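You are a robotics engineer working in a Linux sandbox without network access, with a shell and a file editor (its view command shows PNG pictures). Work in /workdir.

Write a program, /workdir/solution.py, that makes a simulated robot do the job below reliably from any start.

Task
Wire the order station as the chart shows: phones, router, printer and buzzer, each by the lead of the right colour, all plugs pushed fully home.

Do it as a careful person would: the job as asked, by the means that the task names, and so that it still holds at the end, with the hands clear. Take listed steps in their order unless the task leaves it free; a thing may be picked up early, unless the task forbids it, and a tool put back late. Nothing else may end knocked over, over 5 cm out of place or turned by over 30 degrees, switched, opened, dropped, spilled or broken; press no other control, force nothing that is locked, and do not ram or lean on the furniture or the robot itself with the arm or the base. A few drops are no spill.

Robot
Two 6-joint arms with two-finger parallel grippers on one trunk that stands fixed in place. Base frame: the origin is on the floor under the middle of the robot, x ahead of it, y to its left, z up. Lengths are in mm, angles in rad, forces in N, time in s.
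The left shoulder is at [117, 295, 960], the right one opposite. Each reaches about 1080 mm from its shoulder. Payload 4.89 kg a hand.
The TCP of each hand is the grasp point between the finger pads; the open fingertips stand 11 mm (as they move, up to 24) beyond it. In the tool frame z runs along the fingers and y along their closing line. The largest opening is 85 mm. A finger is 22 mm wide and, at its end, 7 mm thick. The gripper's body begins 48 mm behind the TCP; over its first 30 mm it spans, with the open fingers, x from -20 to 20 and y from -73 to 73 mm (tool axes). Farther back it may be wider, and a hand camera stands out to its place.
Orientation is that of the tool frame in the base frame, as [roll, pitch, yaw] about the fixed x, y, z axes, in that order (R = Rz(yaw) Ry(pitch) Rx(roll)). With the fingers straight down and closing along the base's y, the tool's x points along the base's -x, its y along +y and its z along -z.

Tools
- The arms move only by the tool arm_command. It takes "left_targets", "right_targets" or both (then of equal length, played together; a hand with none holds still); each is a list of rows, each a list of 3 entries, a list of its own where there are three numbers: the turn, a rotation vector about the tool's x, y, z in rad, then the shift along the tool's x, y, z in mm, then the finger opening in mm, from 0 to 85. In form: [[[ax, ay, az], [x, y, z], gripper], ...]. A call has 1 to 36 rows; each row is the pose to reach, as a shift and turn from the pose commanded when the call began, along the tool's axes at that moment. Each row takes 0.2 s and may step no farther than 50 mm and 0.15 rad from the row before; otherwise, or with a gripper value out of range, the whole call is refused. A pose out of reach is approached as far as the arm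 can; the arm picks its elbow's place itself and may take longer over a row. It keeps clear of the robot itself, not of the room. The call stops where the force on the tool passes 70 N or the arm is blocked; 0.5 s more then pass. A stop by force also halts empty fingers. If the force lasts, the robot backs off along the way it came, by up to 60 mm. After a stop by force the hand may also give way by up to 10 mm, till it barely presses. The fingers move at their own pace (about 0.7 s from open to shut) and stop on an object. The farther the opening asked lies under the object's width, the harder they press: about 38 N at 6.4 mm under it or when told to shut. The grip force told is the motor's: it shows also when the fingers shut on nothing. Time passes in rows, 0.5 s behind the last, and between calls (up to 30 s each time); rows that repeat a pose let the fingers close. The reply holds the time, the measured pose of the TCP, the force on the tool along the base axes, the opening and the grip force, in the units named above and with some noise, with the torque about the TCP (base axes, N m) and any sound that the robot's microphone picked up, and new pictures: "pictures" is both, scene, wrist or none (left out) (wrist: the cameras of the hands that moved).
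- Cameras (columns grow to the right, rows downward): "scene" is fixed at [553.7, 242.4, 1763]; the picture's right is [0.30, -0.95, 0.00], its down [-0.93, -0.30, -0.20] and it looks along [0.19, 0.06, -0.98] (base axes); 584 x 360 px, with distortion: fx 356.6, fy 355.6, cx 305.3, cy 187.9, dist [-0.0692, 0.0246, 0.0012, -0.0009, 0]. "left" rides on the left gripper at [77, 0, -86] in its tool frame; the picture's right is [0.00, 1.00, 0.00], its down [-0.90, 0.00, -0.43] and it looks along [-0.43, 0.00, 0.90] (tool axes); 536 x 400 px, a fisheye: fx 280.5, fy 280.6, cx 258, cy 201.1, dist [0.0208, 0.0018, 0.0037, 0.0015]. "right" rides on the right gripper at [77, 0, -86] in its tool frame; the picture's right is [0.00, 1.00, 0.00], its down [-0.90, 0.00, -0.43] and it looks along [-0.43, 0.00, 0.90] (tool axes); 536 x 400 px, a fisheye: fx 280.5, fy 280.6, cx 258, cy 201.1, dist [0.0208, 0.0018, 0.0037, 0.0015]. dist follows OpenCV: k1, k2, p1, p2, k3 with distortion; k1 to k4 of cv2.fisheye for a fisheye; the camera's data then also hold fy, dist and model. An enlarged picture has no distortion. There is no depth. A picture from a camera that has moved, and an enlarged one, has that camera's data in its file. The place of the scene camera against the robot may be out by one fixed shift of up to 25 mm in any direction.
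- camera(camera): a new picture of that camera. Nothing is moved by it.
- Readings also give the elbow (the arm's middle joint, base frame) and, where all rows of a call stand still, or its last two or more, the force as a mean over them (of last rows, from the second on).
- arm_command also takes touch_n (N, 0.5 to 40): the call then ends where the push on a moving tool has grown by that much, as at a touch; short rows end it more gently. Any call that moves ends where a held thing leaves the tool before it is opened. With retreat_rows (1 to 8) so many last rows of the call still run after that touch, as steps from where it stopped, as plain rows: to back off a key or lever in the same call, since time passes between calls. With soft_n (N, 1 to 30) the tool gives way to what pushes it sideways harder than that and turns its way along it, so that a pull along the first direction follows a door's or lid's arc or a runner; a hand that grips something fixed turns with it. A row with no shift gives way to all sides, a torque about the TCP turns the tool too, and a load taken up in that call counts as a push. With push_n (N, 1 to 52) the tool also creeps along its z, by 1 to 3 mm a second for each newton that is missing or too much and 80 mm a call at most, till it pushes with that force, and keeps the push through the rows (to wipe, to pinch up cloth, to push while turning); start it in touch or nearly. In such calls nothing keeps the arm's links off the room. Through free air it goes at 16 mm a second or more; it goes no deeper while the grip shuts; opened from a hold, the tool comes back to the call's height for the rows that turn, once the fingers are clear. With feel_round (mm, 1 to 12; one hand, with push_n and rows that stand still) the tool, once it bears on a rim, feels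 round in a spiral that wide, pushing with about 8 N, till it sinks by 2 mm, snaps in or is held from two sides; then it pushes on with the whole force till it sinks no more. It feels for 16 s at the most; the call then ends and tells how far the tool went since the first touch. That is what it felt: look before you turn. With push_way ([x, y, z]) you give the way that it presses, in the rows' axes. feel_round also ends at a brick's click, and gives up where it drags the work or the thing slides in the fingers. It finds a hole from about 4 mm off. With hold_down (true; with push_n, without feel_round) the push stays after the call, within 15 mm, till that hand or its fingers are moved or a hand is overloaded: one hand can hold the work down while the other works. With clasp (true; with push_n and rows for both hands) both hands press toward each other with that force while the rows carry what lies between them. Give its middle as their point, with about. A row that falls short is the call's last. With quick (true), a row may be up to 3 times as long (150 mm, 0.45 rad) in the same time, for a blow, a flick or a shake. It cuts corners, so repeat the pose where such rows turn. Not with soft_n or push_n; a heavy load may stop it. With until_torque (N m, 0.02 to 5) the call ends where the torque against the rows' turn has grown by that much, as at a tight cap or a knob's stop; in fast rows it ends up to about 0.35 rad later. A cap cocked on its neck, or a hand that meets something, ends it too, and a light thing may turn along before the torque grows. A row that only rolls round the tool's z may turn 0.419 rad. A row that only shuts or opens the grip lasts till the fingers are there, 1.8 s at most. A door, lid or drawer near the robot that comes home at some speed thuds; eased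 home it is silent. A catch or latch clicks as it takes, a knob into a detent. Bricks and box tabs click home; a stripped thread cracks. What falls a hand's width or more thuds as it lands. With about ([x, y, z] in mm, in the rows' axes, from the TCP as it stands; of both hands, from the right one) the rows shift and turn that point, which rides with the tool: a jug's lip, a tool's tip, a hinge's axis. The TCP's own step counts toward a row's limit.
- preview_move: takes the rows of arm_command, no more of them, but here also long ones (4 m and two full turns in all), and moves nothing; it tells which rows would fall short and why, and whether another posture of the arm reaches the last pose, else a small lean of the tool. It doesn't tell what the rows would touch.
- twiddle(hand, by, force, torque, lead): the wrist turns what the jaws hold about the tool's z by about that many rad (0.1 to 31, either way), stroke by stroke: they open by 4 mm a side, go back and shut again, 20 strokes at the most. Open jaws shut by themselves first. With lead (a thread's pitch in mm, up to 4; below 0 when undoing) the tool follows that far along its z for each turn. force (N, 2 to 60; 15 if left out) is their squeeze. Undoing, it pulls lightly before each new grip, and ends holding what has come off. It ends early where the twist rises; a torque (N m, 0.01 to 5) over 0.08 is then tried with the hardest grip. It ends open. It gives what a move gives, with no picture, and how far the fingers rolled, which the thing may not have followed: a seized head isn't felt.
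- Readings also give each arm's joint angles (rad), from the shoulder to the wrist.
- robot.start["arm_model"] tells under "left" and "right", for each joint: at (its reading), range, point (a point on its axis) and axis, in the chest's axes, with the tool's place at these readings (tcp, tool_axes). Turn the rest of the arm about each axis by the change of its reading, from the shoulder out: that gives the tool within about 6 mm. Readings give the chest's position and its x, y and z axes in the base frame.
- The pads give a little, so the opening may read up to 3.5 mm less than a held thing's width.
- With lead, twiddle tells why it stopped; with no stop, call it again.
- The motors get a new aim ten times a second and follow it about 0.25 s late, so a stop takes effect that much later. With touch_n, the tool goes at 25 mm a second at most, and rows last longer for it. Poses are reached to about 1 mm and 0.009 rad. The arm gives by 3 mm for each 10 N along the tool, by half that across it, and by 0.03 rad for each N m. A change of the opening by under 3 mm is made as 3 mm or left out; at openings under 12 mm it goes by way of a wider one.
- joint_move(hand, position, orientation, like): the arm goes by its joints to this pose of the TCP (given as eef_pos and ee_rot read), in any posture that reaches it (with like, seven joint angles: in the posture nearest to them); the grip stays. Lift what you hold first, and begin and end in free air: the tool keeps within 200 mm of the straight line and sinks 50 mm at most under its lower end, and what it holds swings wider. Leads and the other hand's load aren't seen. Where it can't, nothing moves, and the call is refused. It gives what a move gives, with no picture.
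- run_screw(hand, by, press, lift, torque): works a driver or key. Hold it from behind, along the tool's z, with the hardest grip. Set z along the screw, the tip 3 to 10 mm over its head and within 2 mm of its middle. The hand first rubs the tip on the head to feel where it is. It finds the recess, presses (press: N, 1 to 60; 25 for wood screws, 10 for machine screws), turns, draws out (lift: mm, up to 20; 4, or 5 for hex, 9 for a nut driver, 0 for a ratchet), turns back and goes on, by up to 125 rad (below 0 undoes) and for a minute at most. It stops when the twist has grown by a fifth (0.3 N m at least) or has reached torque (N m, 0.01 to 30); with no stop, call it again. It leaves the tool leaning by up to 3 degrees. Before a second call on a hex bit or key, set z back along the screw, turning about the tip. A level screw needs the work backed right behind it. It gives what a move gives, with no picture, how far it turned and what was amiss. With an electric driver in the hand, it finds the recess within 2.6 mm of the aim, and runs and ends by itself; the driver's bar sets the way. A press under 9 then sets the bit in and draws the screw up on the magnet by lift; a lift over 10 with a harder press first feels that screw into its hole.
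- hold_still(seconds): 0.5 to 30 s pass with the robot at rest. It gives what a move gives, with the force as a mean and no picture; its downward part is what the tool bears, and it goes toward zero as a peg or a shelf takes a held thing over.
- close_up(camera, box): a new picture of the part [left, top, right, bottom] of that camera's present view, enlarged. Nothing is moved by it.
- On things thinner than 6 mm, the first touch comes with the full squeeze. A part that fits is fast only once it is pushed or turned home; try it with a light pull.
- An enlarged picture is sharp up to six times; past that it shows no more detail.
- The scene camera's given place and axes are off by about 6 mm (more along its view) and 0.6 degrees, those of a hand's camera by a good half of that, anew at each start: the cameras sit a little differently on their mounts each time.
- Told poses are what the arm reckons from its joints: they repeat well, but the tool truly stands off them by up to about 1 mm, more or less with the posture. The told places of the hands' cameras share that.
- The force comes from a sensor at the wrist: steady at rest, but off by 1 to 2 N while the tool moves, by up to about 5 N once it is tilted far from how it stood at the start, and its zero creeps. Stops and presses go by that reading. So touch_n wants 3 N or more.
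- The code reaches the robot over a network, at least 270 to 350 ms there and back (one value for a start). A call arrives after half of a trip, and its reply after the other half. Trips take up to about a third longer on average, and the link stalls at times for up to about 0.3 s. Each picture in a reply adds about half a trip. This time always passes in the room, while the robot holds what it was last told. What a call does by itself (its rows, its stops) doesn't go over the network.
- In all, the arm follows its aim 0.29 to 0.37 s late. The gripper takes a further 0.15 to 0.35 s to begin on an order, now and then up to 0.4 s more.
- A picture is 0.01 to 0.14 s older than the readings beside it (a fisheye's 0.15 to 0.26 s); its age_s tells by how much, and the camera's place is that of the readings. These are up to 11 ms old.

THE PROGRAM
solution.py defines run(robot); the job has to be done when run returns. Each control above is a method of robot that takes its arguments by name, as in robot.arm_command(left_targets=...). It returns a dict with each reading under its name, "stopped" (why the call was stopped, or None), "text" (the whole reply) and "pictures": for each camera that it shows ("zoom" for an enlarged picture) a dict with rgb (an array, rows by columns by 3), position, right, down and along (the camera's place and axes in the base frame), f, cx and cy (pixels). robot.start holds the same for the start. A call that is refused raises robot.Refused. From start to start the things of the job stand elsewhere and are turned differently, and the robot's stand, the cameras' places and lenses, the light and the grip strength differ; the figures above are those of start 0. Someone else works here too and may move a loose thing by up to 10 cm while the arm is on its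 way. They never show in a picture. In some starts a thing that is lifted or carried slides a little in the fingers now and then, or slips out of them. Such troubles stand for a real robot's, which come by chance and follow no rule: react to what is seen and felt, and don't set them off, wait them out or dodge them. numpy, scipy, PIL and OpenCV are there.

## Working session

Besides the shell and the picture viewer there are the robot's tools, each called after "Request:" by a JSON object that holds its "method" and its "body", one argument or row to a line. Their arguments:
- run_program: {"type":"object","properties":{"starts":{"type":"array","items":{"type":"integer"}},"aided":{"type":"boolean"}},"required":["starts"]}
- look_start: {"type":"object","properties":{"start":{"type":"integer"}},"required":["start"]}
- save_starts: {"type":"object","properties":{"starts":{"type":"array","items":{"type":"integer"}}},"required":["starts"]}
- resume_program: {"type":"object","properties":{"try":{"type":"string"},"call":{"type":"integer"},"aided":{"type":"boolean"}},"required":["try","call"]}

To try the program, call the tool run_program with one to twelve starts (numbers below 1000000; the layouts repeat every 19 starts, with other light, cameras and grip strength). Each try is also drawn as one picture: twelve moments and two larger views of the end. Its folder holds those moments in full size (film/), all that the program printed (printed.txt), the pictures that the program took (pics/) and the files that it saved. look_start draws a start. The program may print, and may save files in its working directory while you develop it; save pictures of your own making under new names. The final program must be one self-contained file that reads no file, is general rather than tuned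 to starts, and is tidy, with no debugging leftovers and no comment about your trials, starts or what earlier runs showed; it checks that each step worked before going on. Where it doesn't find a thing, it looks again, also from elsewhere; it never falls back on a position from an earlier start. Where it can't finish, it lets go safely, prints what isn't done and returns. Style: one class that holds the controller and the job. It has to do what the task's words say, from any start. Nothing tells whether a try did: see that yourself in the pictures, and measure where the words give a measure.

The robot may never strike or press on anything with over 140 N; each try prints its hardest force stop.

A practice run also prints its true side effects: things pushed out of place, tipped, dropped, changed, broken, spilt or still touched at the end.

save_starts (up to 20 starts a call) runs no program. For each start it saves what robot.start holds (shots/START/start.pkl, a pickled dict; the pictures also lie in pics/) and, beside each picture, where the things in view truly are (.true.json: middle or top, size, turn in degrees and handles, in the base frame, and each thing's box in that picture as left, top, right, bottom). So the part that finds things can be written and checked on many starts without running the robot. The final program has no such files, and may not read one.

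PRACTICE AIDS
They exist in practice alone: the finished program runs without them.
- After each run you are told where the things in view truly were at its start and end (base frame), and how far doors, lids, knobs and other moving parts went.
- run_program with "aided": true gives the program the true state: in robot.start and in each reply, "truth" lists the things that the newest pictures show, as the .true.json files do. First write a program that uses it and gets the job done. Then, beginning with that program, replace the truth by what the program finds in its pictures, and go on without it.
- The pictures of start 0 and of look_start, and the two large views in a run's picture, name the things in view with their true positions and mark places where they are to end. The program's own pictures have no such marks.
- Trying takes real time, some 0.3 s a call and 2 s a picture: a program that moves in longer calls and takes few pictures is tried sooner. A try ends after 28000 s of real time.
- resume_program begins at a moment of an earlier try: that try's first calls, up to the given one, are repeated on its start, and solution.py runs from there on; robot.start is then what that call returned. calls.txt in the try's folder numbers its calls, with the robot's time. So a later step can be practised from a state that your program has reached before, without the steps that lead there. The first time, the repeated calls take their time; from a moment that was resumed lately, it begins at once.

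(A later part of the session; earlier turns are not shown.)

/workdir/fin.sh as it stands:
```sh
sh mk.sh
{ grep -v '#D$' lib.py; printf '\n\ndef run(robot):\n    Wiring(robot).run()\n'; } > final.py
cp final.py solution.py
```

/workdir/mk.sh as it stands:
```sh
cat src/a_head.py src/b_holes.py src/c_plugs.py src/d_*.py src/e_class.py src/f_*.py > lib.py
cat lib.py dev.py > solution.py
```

```bash
cd /workdir && sh fin.sh && sed -n 1,560p final.py
```

```text
"""Wires the order station: six leads, twelve plugs, each pushed home and checked.

Lengths are in mm and angles in rad.  The job is planned in the station's frame: its origin lies
on the counter at the foot of the devices' fronts, x runs into the sockets, y along the row to
the left and z up.  A hand's pose is [x, y, z, yaw, lean, tilt], taken at the fingertips: yaw is
the way a held plug points, lean a roll about that way, and tilt lays the hand back from it.
"""
import itertools
from dataclasses import dataclass, replace

import cv2
import numpy as np
from scipy.optimize import least_squares
from scipy.spatial.transform import Rotation

# The chart: each lead's colour, then the sockets of its right and its left end.
CHART = {
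    "white": ("buzzer BELL", "printer BELL"),
    "blue": ("printer LAN", "router LAN"),
    "black": ("router 12 V", "charger 12 V"),
    "pink": ("charger 1", "pink phone"),
    "yellow": ("charger 3", "yellow phone"),
    "green": ("charger 2", "green phone"),
}
COLOURS = {name: colour for colour, ends in CHART.items() for name in ends}
# The leads in the order of work; the long runs go across the others, so they come last.
SHORT_RUNS, LONG_RUNS = ("white", "blue", "black", "pink"), ("yellow", "green")
# Each socket's kind and its place along the row.
SOCKETS = {
    "green phone": ("usb-c", 330.0), "yellow phone": ("usb-c", 238.0), "pink phone": ("usb-c", 146.0),
    "charger 1": ("usb-a", 60.0), "charger 2": ("usb-a", 20.0), "charger 3": ("usb-a", -20.0),
    "charger 12 V": ("barrel", -60.0), "router 12 V": ("barrel", -123.0), "router LAN": ("lan", -171.0),
    "printer LAN": ("lan", -243.0), "printer BELL": ("jack", -297.0), "buzzer BELL": ("jack", -375.0),
}
SOCKET_HEIGHT = 40.0
# Each kind: width and height of the housing; length, width and height of the pin; size of the hole.
KINDS = {
    "usb-a": dict(w=17.0, h=10.0, pin=(9.0, 12.0, 4.5), hole=(13.6, 5.9), round=False),
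    "usb-c": dict(w=13.0, h=9.0, pin=(6.5, 8.3, 2.5), hole=(9.8, 3.8), round=False),
    "barrel": dict(w=12.0, h=12.0, pin=(9.0, 5.5, 5.5), hole=(6.8, 6.8), round=True),
    "lan": dict(w=15.0, h=12.0, pin=(11.8, 11.7, 8.0), hole=(13.1, 9.1), round=False),
    "jack": dict(w=11.0, h=11.0, pin=(13.4, 3.5, 3.5), hole=(4.6, 4.6), round=True),
}
HOUSING, BOOT, EDGE = 28.0, 10.0, 2.2   # a housing's length, its boot's length, the radius of its edges
CABLE = 4.6                             # a cable's thickness
FINGERTIP = 23.6                        # beyond the TCP, with the fingers nearly shut
COUNTER = 740.0                         # a counter's usual height; the search begins there
# The devices as boxes, each by its lowest and its highest corner.
DEVICES = [box for y in (330, 238, 146) for box in (((0, y - 36, 34), (150, y + 36, 46)),
                                                    ((28, y - 30, 0), (150, y + 30, 34)),
                                                    ((55, y - 43, 0), (100, y + 43, 52)))]
DEVICES += [((0, -82, 0), (90, 82, 68)), ((0, -197, 0), (100, -97, 68)), ((85, -197, 0), (105, -97, 190)),
            ((0, -328, 0), (150, -212, 107)), ((30, -320, 0), (150, -220, 160)),
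            ((0, -405, 0), (60, -345, 68)), ((8, -397, 0), (52, -353, 112)), ((135, -280, 0), (300, 200, 480))]
SURROUNDS = [((-600, 600, 0), (400, 900, 900)), ((-300, -900, 0), (400, -620, 300))]   # the wall, the high counter

TABLE, GREEN, YELLOW, PINK, BLUE, LIGHT, DARK, OTHER = range(8)
PAINT = dict(green=GREEN, yellow=YELLOW, pink=PINK, blue=BLUE, white=LIGHT, black=DARK)
# Level patches by which the station is known: paint, x from and to, y from and to, z.
PATCHES = [(paint, 124, 148, y - 34, y + 34, 44) for paint, y in ((GREEN, 330), (YELLOW, 238), (PINK, 146))]
PATCHES += [(LIGHT, 8, 118, y - 31, y + 31, 44) for y in (330, 238, 146)]
PATCHES += [(LIGHT, 2, 88, -80, 80, 66), (DARK, 2, 98, -195, -99, 66), (DARK, 2, 148, -326, -214, 105),
            (LIGHT, 1, 9, -403, -347, 66), (TABLE, -70, -6, -420, 380, 0), (TABLE, 0, 150, 420, 460, 0)]


def rot(axis, angle):
    return Rotation.from_euler(axis, angle).as_matrix()


def heading(yaw):
    return np.array([np.cos(yaw), np.sin(yaw), 0.0])


def wrap(angle):
    return (angle + np.pi) % (2 * np.pi) - np.pi


def view_of(picture):
    """A picture with its camera's place and axes as arrays."""
    view = dict(picture)
    view["position"] = np.array(picture["position"], float)
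    view["axes"] = np.array([picture[k] for k in ("right", "down", "along")], float)
    return view


def project(view, points):
    """The pixels at which points show; those behind the camera land far outside the picture."""
    x, y, z = np.moveaxis((np.asarray(points, float) - view["position"]) @ view["axes"].T, -1, 0)
    if view.get("model") == "fisheye":
        r = np.hypot(x, y) + 1e-9
        t = np.arctan2(r, z)
        scale = t * np.polyval([*view["dist"][::-1], 1.0], t * t) / r
        x, y = x * scale, y * scale
    else:
        x, y = (np.clip(v / np.maximum(z, 1e-3), -20, 20) for v in (x, y))
        if view.get("dist") is not None:
            k1, k2, p1, p2, k3 = view["dist"]
            r2 = np.minimum(x * x + y * y, 2.0)
            scale = np.polyval([k3, k2, k1, 1.0], r2)
            x, y = (x * scale + 2 * p1 * x * y + p2 * (r2 + 2 * x * x),
                    y * scale + 2 * p2 * x * y + p1 * (r2 + 2 * y * y))
    return np.stack([view["cx"] + view["f"] * x, view["cy"] + view.get("fy", view["f"]) * y], -1)


def sample(image, pixels, outside=0, smooth=True):
    """An image's values at a two-dimensional array of pixels."""
    pixels = pixels.astype(np.float32)
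    return cv2.remap(image, pixels[..., 0], pixels[..., 1], cv2.INTER_LINEAR if smooth else cv2.INTER_NEAREST,
                     borderValue=outside)


def grid(*spans):
    """All combinations of the given values, one axis of the result for each of them."""
    return np.stack(np.meshgrid(*spans, indexing="ij"), -1).astype(float)


def paints(rgb):
    """Sorts each pixel into the counter's orange, a lead's colour, light, dark or none of these."""
    soft = cv2.GaussianBlur(rgb.astype(np.float32), (0, 0), 0.7)
    hue, sat, value = cv2.split(cv2.cvtColor(soft, cv2.COLOR_RGB2HSV))
    orange = ((hue < 28) | (hue > 357)) & (sat > 0.36)
    level = np.median(value[orange & (value > 50)]) if (orange & (value > 50)).mean() > 0.02 else 150.0
    out = np.full(hue.shape, OTHER, np.uint8)
    out[orange] = TABLE
    out[(sat < 0.27) & (value > 0.62 * level)] = LIGHT
    out[value < level * np.interp(sat, [0.35, 0.7], [0.55, 0.3])] = DARK
    for paint, low, high, least in ((YELLOW, 31, 66, 0.5), (GREEN, 75, 175, 0.33), (BLUE, 200, 305, 0.35),
                                    (PINK, 305, 353, 0.3)):
        out[(hue > low) & (hue < high) & (sat > least) & (value > (0.4 if paint == PINK else 0.2) * level)] = paint
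    return out


def locate_station(views):
    """The station's rough place [x, y, z, yaw] in the base frame."""
    labelled = [(view, paints(view["rgb"])) for view in views]

    def seen(paint, points):
        return sum(sample((label == paint).astype(np.float32), project(view, points)) for view, label in labelled)

    spots = [grid(np.linspace(x0 + 3, x1 - 3, 3), np.linspace(y0 + 3, y1 - 3, 5), z).reshape(-1, 3)
             for _, x0, x1, y0, y1, z in PATCHES]
    weights = [2.0 if patch[0] in (GREEN, YELLOW, PINK) else 1.0 for patch in PATCHES]
    cell, rim = 10.0, 52
    xs, ys = np.arange(-300, 1800, cell), np.arange(-1500, 1500, cell)
    maps = [np.sqrt(seen(patch[0], grid(xs, ys, COUNTER + patch[5])[:, :, 0])) for patch in PATCHES]
    best = (-1.0, None)
    for yaw in np.arange(-1.4, 1.41, 0.035):
        score = 0.0
        for chart, points, weight in zip(maps, spots, weights):
            for i, j, _ in np.rint(points @ rot("z", yaw).T / cell).astype(int):
                score = score + weight * chart[rim + i:len(xs) - rim + i, rim + j:len(ys) - rim + j]
        i, j = np.unravel_index(score.argmax(), score.shape)
        best = max(best, (score[i, j], [xs[rim + i], ys[rim + j], COUNTER, yaw]))
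    place = np.array(best[1])
    for step in (6.0, 4.0, 2.0):
        tries = place + grid(*[(-2, -1, 0, 1, 2)] * 4).reshape(-1, 4) * [step, step, step, step / 400]
        turns = rot("z", tries[:, 3])
        score = sum(weight * seen(patch[0], tries[:, None, :3] + points @ turns.transpose(0, 2, 1)).mean(1)
                    for patch, points, weight in zip(PATCHES, spots, weights))
        place = tries[score > score.max() - 0.1].mean(0)
    return place


def socket_place(name):
    return np.array([0.0, SOCKETS[name][1], SOCKET_HEIGHT])


def hole_pattern(kind, res):
    """A filter that answers to a hole's light rim round its dark inside."""
    w, h = KINDS[kind]["hole"]
    size = [2 * int((side / 2 + 0.9) * res) + 1 for side in (w, h)]
    a, b = ((np.arange(4 * n) - (4 * n - 1) / 2) / (4 * res) for n in size)
    if KINDS[kind]["round"]:
        depth = np.hypot(a[None], b[:, None]) - w / 2
    else:
        depth = np.maximum(abs(a[None]) - w / 2, abs(b[:, None]) - h / 2)
    rim, inside = (cv2.resize((abs(depth - mid) < 0.33).astype(np.float32), size, interpolation=cv2.INTER_AREA)
                   for mid in (0.33, -0.33))
    return rim / rim.sum() - inside / inside.sum()


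def find_holes(view, names, search, play, res=6):
    """Where the named sockets show on the fronts, all shifted by up to search and each by play more; and how plainly."""
    reach = int((search + play + 9) * res)
    steps = np.arange(-reach, reach + 1) / res
    grey = np.log(view["rgb"][..., 1:].sum(2, dtype=np.float32) + 12)
    scores = []
    for name in names:
        pixels = project(view, socket_place(name) + grid(0, steps, steps)[0].transpose(1, 0, 2))
        score = cv2.filter2D(sample(grey, pixels, float(grey.mean())), -1, hole_pattern(SOCKETS[name][0], res))
        scores.append(cv2.GaussianBlur(score, (0, 0), 0.7))
    slack = 2 * int(play * res) + 1
    joint = sum(cv2.dilate(score, np.ones((slack, slack), np.uint8)) for score in scores)
    joint[np.maximum(abs(steps)[None], abs(steps)[:, None]) > search] = -np.inf
    row, column = np.argwhere(joint > joint.max() - 0.01).mean(0)
    near = np.maximum(abs(np.arange(len(steps)) - column)[None], abs(np.arange(len(steps)) - row)[:, None]) <= slack / 2 + 2
    found = {}
    for name, score in zip(names, scores):
        j, i = np.unravel_index(np.where(near, score, -np.inf).argmax(), score.shape)
        if score[j, i] > 0.25:
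            shift = [np.clip((a - c) / (2 * (a + c) - 4 * b - 1e-9), -1, 1) / res
                     for a, b, c in (score[j, i - 1:i + 2], score[j - 1:j + 2, i])]
            found[name] = socket_place(name) + [0, steps[i] + shift[0], steps[j] + shift[1]]
    return found, joint.max()


def sight_holes(view, names, search):
    """The pixels of the named sockets, in a view whose place may be off by search in any direction."""
    tries = []
    for nearer in np.linspace(-1.3, 1.3, 7) * search if len(names) > 2 else (0,):
        shifted = dict(view, position=view["position"] + nearer * view["axes"][2])
        found, score = find_holes(shifted, names, search, 1 + search / 12)
        tries.append((score, {name: project(shifted, place) for name, place in found.items()}))
    return max(tries, key=lambda item: item[0])[1]


def tool_axes(pose):
    """The tool's axes for a pose [x, y, z, yaw, lean, tilt]."""
    return rot("ZXY", [pose[3], pose[4], -pose[5]]) @ np.diag([-1.0, 1.0, -1.0])


def hand_pieces(opening):
    """The corners of the hand's convex pieces, in the tool's axes from between the fingertips."""
    g, back = opening / 2, 7.0 * max(opening / 55 - 30 / 55, 0) ** 2
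    # Each piece by its lower and its upper end: half its width, y from and to, height over the fingertips.
    finger = [((11, g, g + 7.5, 0), (11, g, g + 7.5, 37.5)), ((8, g + 7, g + 8, 6), (8, g + 7, g + 14, 16)),
              ((8, g + 7, g + 14, 16), (11, g + 7, g + 16, 38)), ((19.5, g + 4, g + 18, 36), (19.5, g + 4, g + 31, 46)),
              ((19.5, g + 4, g + 31, 46), (19.5, 10, max(65, g + 32), 85)),
              ((19.5, 10, max(65, g + 32), 85), (19.5, 0, max(62, g + 32), 112)), ((38, 0, 42, 98), (45, 0, 45, 190))]
    pieces = [[(x, side * y, -h - back * (h < 50)) for w, y0, y1, h in ends for x in (-w, w) for y in (y0, y1)]
              for ends in finger for side in (-1, 1)]
    return np.array(pieces + [list(itertools.product((52, 102), (-25, 25), (-100, -145)))], float)


def hand_points(opening):
    """Points along the edges of the hand's pieces."""
    pieces = hand_pieces(opening)
    pairs = [(i, i | bit) for i in range(8) for bit in (1, 2, 4) if not i & bit]
    return np.concatenate([np.linspace(piece[i], piece[j], 2 + int(np.linalg.norm(piece[i] - piece[j]) / 9))
                           for piece in pieces for i, j in pairs])


def clearance(points, boxes):
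    """The least distance between points and boxes; zero or less where they overlap."""
    boxes = np.array(boxes, float)
    near = boxes[((boxes[:, 0] < points.max(0) + 30) & (boxes[:, 1] > points.min(0) - 30)).all(1)]
    gaps = np.maximum(near[:, :1] - points, points - near[:, 1:])
    return (np.linalg.norm(np.maximum(gaps, 0), axis=-1) + np.minimum(gaps.max(-1), 0)).min(initial=30.0)


def hand_mask(view):
    """The pixels that the camera's own fingers cover."""
    mask = np.zeros(view["rgb"].shape[:2], np.uint8)
    for piece in view["pose"][:3] + hand_pieces(view["opening"])[:10] @ tool_axes(view["pose"]).T:
        cv2.fillConvexPoly(mask, cv2.convexHull(np.rint(project(view, piece)).astype(np.int32)), 1)
    return mask


def in_sight(view, points, pixels):
    """Which points neither a device nor a finger hides, given the pixels at which they should show."""
    way = points - view["position"] + 1e-9
    seen = sample(view["fingers"], pixels, 1, smooth=False) == 0
    for box in DEVICES:
        a, b = ((corner - view["position"]) / way for corner in box)
        enter, leave = np.minimum(a, b).max(-1), np.maximum(a, b).min(-1)
        seen &= (enter > leave) | (enter > 0.995) | (leave < 0)
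    return seen


@dataclass
class Plug:
    """A plug: the middle of its housing, and axes along its pin, across it and up."""
    colour: str
    kind: str
    place: np.ndarray
    axes: np.ndarray
    on_side: bool = False
    fit: float = 0.0

    @property
    def size(self):
        """The housing's width and height as it lies."""
        return (KINDS[self.kind]["w"], KINDS[self.kind]["h"])[::-1 if self.on_side else 1]

    @property
    def angles(self):
        """Yaw, roll and pitch, like a hand's yaw, lean and tilt."""
        return Rotation.from_matrix(self.axes).as_euler("ZXY") * [1, 1, -1]

    @property
    def tip(self):
        return self.place + self.axes[:, 0] * (HOUSING / 2 + KINDS[self.kind]["pin"][0])

    def shifted(self, by):
        """The plug shifted along and turned about its own axes."""
        return replace(self, place=self.place + self.axes @ by[:3],
< truncated lines 297-300 >
...an the housing, the boot, the pin and the start of the cable, in the plug's axes."""
        def rod(*ends):
            turn = np.arange(16) * np.pi / 8
            return np.array([(x, r * np.cos(a), r * np.sin(a)) for x, r in ends for a in turn])

        eighth = np.array([way for way in itertools.product(range(5), repeat=3) if sum(way) == 4], float)
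        eighth = EDGE * eighth / np.linalg.norm(eighth, axis=1, keepdims=True)
        signs = grid(*[(-1, 1)] * 3).reshape(-1, 1, 3)
        housing = (signs * (np.array([HOUSING, *self.size]) / 2 - EDGE + eighth)).reshape(-1, 3)
        length, *across = KINDS[self.kind]["pin"]
        w, h = np.array(across[::-1] if self.on_side else across) / 2
        end = HOUSING / 2
        pin = rod((end, w), (end + length, w)) if KINDS[self.kind]["round"] else \
            grid((end, end + length), (-w, w), h).reshape(-1, 3)   # its top alone: the flanks mirror the counter
        return housing, rod((-end, 3.9), (-end - BOOT, 2.8)), pin, rod((1 - end - BOOT, 2.2), (-end - BOOT - 8, 2.6))


def seated_plug(name, out=0.0, yaw=0.0, pitch=0.0):
    """A plug as it sits in a socket: home, or drawn out by some way and levered about the socket's mouth."""
    kind, axes = SOCKETS[name][0], rot("ZY", [yaw, -pitch])
    out += (abs(yaw) * KINDS[kind]["w"] + abs(pitch) * KINDS[kind]["h"]) / 2
    return Plug(COLOURS[name], kind, socket_place(name) - (HOUSING / 2 + out) * axes[:, 0], axes)


def outline(view, plug):
    """Points of the plug's outline in a view: where on the plug, the way out in the picture, which part."""
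    parts = plug.parts()
    pixels = [project(view, plug.place + part @ plug.axes.T).astype(np.float32) for part in parts]
    hulls = [cv2.convexHull(p, returnPoints=False)[:, 0] for p in pixels]
    per_mm = view["f"] / np.linalg.norm(plug.place - view["position"])
    from_behind = (view["position"] - plug.place) @ plug.axes[:, 0] < HOUSING / 2
    found = []
    for k in range(3):
        ring = np.r_[hulls[k], hulls[k][:1]]
        sides = np.diff(pixels[k][ring], axis=0)
        run = np.r_[0, np.cumsum(np.linalg.norm(sides, axis=1))]
        for at in np.arange(0.3, run[-1] - 0.01, 0.7 * per_mm):
            i = np.searchsorted(run, at) - 1
            share = (at - run[i]) / (run[i + 1] - run[i])
            pixel = (pixels[k][ring[i]] + share * sides[i]).tolist()
            others = [j for j in range(4) if j != k and not (k == 0 and j == 2 and from_behind)]
            if all(cv2.pointPolygonTest(pixels[j][hulls[j]], pixel, True) < -0.4 * per_mm for j in others):
                found.append([*(parts[k][ring[i]] * (1 - share) + parts[k][ring[i + 1]] * share),
                              *(sides[i, ::-1] * [1, -1] / (run[i + 1] - run[i])), k])
    found = np.array(found)
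    return found[:, :3], found[:, 3:5], found[:, 5], per_mm


def edges_near(view, plug, search):
    """Pairs the outline's points with the edges that the picture shows within search of them."""
    points, normals, part, per_mm = outline(view, plug)
    places = plug.place + points @ plug.axes.T
    pixels = project(view, places)
    seen = in_sight(view, places[:, None], (pixels + 1.2 * per_mm * normals)[:, None])[:, 0]
    if KINDS[plug.kind]["round"]:   # a round pin's flanks mirror the counter, so only its end counts
        ahead = project(view, plug.tip) - project(view, plug.place)
        seen &= (part != 2) | (normals @ ahead > 0.9 * np.linalg.norm(ahead))
    step, span = 0.1, 7
    offsets = np.arange(-round(search / step) - span, round(search / step) + span + 1) * step
    lines = pixels[:, None] + normals[:, None] * offsets[:, None] * per_mm
    labels = sample(view["paints"], lines, OTHER, smooth=False)
    inside = np.where(part[:, None] == 2, labels != TABLE, labels == PAINT[plug.colour]).astype(np.float32)
    drop = cv2.filter2D(inside, -1, np.sign(np.arange(span, -span - 1, -1.0))[None] / span, borderType=cv2.BORDER_REPLICATE)
    best = (drop - 0.15 * abs(offsets) / search)[:, span:-span].argmax(1) + span
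    change = (np.gradient(np.sqrt(sample(view["rgb"].astype(np.float32), lines) + 8), axis=1) ** 2).sum(2)
    weight = change * np.exp(-0.5 * ((offsets - offsets[best, None]) / (1.5 / per_mm + 0.1)) ** 2) + 1e-12
    shift = (weight @ offsets) / weight.sum(1)
    clear = seen & (drop[np.arange(len(best)), best] > 0.6)
    return (points[clear], normals[clear], (pixels + normals * shift[:, None] * per_mm)[clear], per_mm,
            np.where(part[clear] == 2, 0.5, 1.0), np.where(part[seen] == 2, 0.5, 1.0).sum())


def fit_plug(views, guess, spread, search=3.0):
    """The plug moved from a guess, whose errors spread as given, until its outline fits the views."""
    by, spread = np.zeros(6), np.array(spread, float)
    for reach in (search, search * 0.7, max(search * 0.4, 0.9), 0.9, 0.7):
        pairs = [(view, *edges_near(view, guess.shifted(by), reach)) for view in views]

        def misses(x):
            plug = guess.shifted(x)
            return np.concatenate([((project(view, plug.place + points @ plug.axes.T) - edges) * normals).sum(1) / per_mm
                                   for view, points, normals, edges, per_mm, _, _ in pairs])

        worth = np.concatenate([pair[5] for pair in pairs])
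        for _ in range(4):
            miss = misses(by)
            slope = np.stack([(misses(by + 1e-4 * unit) - miss) / 1e-4 for unit in np.eye(6)], 1)
            weight = worth / (1 + (miss / (0.35 * reach)) ** 2) ** 2 / 0.35 ** 2
            by -= np.linalg.solve(slope.T @ (slope * weight[:, None]) + np.diag(spread ** -2),
                                  slope.T @ (miss * weight) + by / spread ** 2)
    agreement = worth @ np.exp(-0.5 * (misses(by) / 0.35) ** 2) / max(sum(pair[6] for pair in pairs), 20)
    return replace(guess.shifted(by), fit=agreement - 0.004 * ((by / spread) ** 2).sum())


def plan_view(view, xs, ys, height):
    """The paints that a view shows on a level plane, OTHER where it is hidden, and where it is in sight."""
    points = grid(xs, ys, height)[:, :, 0]
    pixels = project(view, points)
    seen = in_sight(view, points, pixels)
    return np.where(seen, sample(view["paints"], pixels, OTHER, smooth=False), OTHER), seen


def spot_plugs(view, colour, middle, radius):
    """Rough places of the plugs of one colour that lie on the counter within radius of a point."""
    xs, ys = (np.arange(-radius - 30, radius + 30.5) + v for v in middle[:2])
    labels, _ = plan_view(view, xs, ys, 6.0)
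    floor = cv2.morphologyEx((labels != TABLE).astype(np.uint8), cv2.MORPH_OPEN, np.ones((41, 41), np.uint8)) > 0
    floor &= (xs < -150)[:, None] | (abs(ys) > 500)
    paint = ((labels == PAINT[colour]) & ~floor).astype(np.float32)
    solid = cv2.blur(paint, (7, 7)) > 0.85
    solid &= cv2.blur((labels == TABLE).astype(np.float32), (45, 45)) > 0.25
    solid[(xs > 0)[:, None] & (ys > -405) & (ys < 366)] = False
    cells, found = np.argwhere(solid[30:-30, 30:-30]) + 30, []
    if not len(cells):
        return found
    window = grid(*[np.arange(-30, 31)] * 2)
    patches = np.lib.stride_tricks.sliding_window_view(paint, (61, 61))[cells[:, 0] - 30, cells[:, 1] - 30]
    yaws, patterns = np.arange(0, 2 * np.pi, np.pi / 18), []
    for yaw in yaws:
        along, across = np.moveaxis(window @ rot("z", yaw)[:2, :2], -1, 0)
        across = abs(across)
        zones = [(1.0, (abs(along) < 13) & (across < 5)), (0.35, (abs(along + 21) < 7) & (across < 2.2)),
                 (-0.6, (abs(along) < 14) & (abs(across - 13) < 2)), (-0.2, (abs(along - 22) < 6) & (across < 3)),
                 (-0.4, (abs(abs(along) - 20) < 4) & (abs(across - 7.5) < 2.5))]
        patterns.append(sum(weight * zone / zone.sum() for weight, zone in zones).ravel())
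    scores = patches.reshape(len(cells), -1) @ np.array(patterns, np.float32).T
    while scores.max() > 0.75 and len(found) < 4:
        cell, turn = np.unravel_index(scores.argmax(), scores.shape)
        near = np.linalg.norm(cells - cells[cell], axis=1)
        top = (scores[:, turn] > scores.max() - 0.03) & (near < 6)
        i, j = cells[top].mean(0)
        found.append((np.array([xs[0] + i, ys[0] + j]), yaws[turn]))
        offset = (cells - [i, j]) @ rot("z", yaws[turn])[:2, :2]
        scores[(abs(offset[:, 0]) < 24) & (abs(offset[:, 1]) < 10)] = 0
    return found


# How far a plug may be from a first guess, along and about its own axes.
LYING = (3.0, 3.0, 0.5, 0.04, 0.04, 0.15)
SEATED = (4.0, 1.5, 0.3, 0.03, 0.03, 0.15)
ASKEW = (3.0, 1.5, 1.5, 0.05, 0.1, 0.1)


def read_plug(views, colour, kinds, spot, yaw):
    """The best fitting plug at a rough place, of any of the kinds, flat or on its side."""
    tries = []
    for kind in kinds:
        for on_side in (False, True)[:1 if KINDS[kind]["round"] else 2]:
            for turn in (0, np.pi):
                plug = Plug(colour, kind, np.zeros(3), rot("z", yaw + turn), on_side)
                plug.place = np.array([*spot, plug.size[1] / 2])
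                plug = fit_plug(views, plug, LYING)
                tries.append(replace(plug, fit=plug.fit - 0.04 * on_side))
    return max(tries, key=lambda plug: plug.fit)


def place_lying(view, plug):
    """A plug's exact place in a close view: flat on the counter, unless the view shows it propped up."""
    free = fit_plug([view], plug, (1.8, 2.5, 3.0, 0.15, 0.1, 0.1), 4.0)
    _, roll, pitch = free.angles
    if free.place[2] - free.size[1] / 2 > 2.2 or abs(roll) > 0.14 or abs(pitch) > 0.12:
        return free
    flat = replace(plug, place=np.r_[free.place[:2], free.size[1] / 2], axes=rot("z", free.angles[0]))
    return fit_plug([view], flat, (3, 3, 0.25, 0.03, 0.02, 0.1))


def free_counter(view, middle, radius, but=None):
    """A function that tells how far points round a middle lie from all that isn't bare counter, but for one plug."""
    xs, ys = (np.arange(-radius, radius + 0.5, 2.0) + v for v in middle[:2])
    bare = plan_view(view, xs, ys, 3.0)[0] == TABLE
    if but is not None:
        own = (grid(xs, ys, 0)[:, :, 0] - but.place) @ rot("z", but.angles[0])
        bare |= (abs(own[..., 0] + 10) < 42) & (abs(own[..., 1]) < but.size[0] / 2 + 4)
    bare = cv2.morphologyEx(bare.astype(np.uint8), cv2.MORPH_OPEN, np.ones((2, 2), np.uint8))
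    free = 2.0 * cv2.distanceTransform(np.pad(bare, 1), cv2.DIST_L2, 3)[1:-1, 1:-1]
    return lambda points: sample(free, (points[None, :, 1::-1] - [ys[0], xs[0]]) / 2)[0]


def free_spots(view, wish, radius):
    """Places on the counter round a wished one, those with most bare counter about them first."""
    steps = np.arange(-radius, radius + 0.5, 4.0)
    places = wish * [1, 1, 0] + grid(steps, steps, 0).reshape(-1, 3)
    away = np.linalg.norm((places - wish)[:, :2], axis=1)
    cost = away / 12 - np.minimum(free_counter(view, wish, radius + 50)(places), 32)
    fair = (away < radius) & (abs(places[:, 0] + 132) < 48)
    return places[fair][np.argsort(cost[fair])]


def better_spots(view, plug):
    """Places to slide a plug to, the best first: near, not backward, and with bare counter there and on the way."""
    free, ahead = free_counter(view, plug.place, 140, plug), heading(plug.angles[0])
    shifts = grid(*[np.arange(-100, 101, 5.0)] * 2, 0).reshape(-1, 3)
    length, places = np.linalg.norm(shifts, axis=1), plug.place + shifts
    there = np.mean([np.maximum(plug.size[0] / 2 + 16 - free(places + k * ahead), 0) for k in (-14, 0, 14)], 0)
    way = np.mean([np.maximum(plug.size[0] / 2 + 3 - free(plug.place + k * shifts), 0) for k in (0.2, 0.4, 0.6, 0.8)], 0)
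    cost = length / 30 + np.maximum(-shifts @ ahead, 0) / 20 + there / 4 + way / 2 \
        + np.maximum(abs(places[:, 0] + 112) - 40, 0) / 25
    fair = (length > 17) & (length < 101) & (places[:, 0] > -185)
    return places[fair][np.argsort(cost[fair])]


def paint_along(view, colour, points):
    """For each row of points, the share that shows a lead's colour."""
    return sample(cv2.blur((view["paints"] == PAINT[colour]).astype(np.float32), (3, 3)), project(view, points)).mean(1)


def trace(view, plug):
    """The course of the cable behind a plug as it shows on the counter: rows of x, y and yaw, 5 mm apart."""
    path = [np.r_[(plug.place - (HOUSING / 2 + BOOT) * plug.axes[:, 0])[:2], plug.angles[0] + np.pi]]
    kinks, bends = grid(np.linspace(-0.4, 0.4, 9), np.linspace(-0.04, 0.04, 9)).reshape(-1, 2).T
    while len(path) < 36:
        yaws = path[-1][2] + kinks[:, None] + bends[:, None] * np.arange(0, 30, 2.5)
        points = [*path[-1][:2], CABLE / 2] + 2.5 * np.cumsum(np.stack([np.cos(yaws), np.sin(yaws), 0 * yaws], -1), 1)
        score = paint_along(view, plug.colour, points) - 0.3 * abs(kinks) - 2 * abs(bends)
        if score.max() < 0.2:
            break
        path.append(np.r_[points[score.argmax(), 1, :2], yaws[score.argmax(), 2]])


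def crowding(views, plug):
    """A function that tells which share of the fingers' way down beside a plug leads may take up."""
    along, out, levels = np.arange(-56, 56.5, 2), np.arange(2, 14, 1.5), np.arange(2.0, 48, 4)
    across = np.r_[out + plug.size[0] / 2, -out - plug.size[0] / 2]
    points = plug.place * [1, 1, 0] + grid(along, across, levels).reshape(len(along), -1, 3) @ rot("z", plug.angles[0]).T
    bare, shown = np.zeros(points.shape[:-1], bool), np.zeros(points.shape[:-1], bool)
    for view in views:
        pixels = project(view, points)
        seen = in_sight(view, points, pixels)
        bare |= seen & (sample(view["paints"], pixels, OTHER, smooth=False) == TABLE)
        shown |= seen
    taken = (shown & ~bare).reshape(len(along), len(across), len(levels))

    def share(shift, play, low, high=50):
        part = taken[abs(along - shift) <= 12.5][:, np.tile(out < play + 9, 2)]
        return part[..., (levels > low) & (levels < high)].any(2).mean()

    return share


def follow(view, plug, rival=None):
    """The places at which a lead shows, followed from one of its plugs till a rival lead lies across it."""
    xs, ys = (np.arange(-350, 351) + v for v in plug.place[:2])
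    labels, _ = plan_view(view, xs, ys, CABLE)
    own = cv2.medianBlur((labels == PAINT[plug.colour]).astype(np.uint8), 3) & (labels == PAINT[plug.colour])
    passable = labels != PAINT.get(rival, -1)
    bridged = cv2.dilate(own, np.ones((21, 21), np.uint8)) & (labels != TABLE) & (labels != OTHER) & passable
    parts = cv2.connectedComponents(cv2.dilate(bridged, np.ones((3, 3), np.uint8)) & passable)[1]
    return np.r_[[plug.place[:2]], grid(xs, ys)[(own > 0) & (parts == parts[347:354, 347:354].max())]]


def covered_length(view, plug, rival):
    """How much of a lead shows beyond the first place, from one of its plugs, where a rival lies across it."""
    return (len(follow(view, plug)) - len(follow(view, plug, rival))) / CABLE


UP = np.array([0, 0, 1.0, 0, 0, 0])
UPRIGHT = np.diag([-1.0, 1.0, -1.0])   # the tool's axes with the fingers straight down


def pose_of(place, axes):
```

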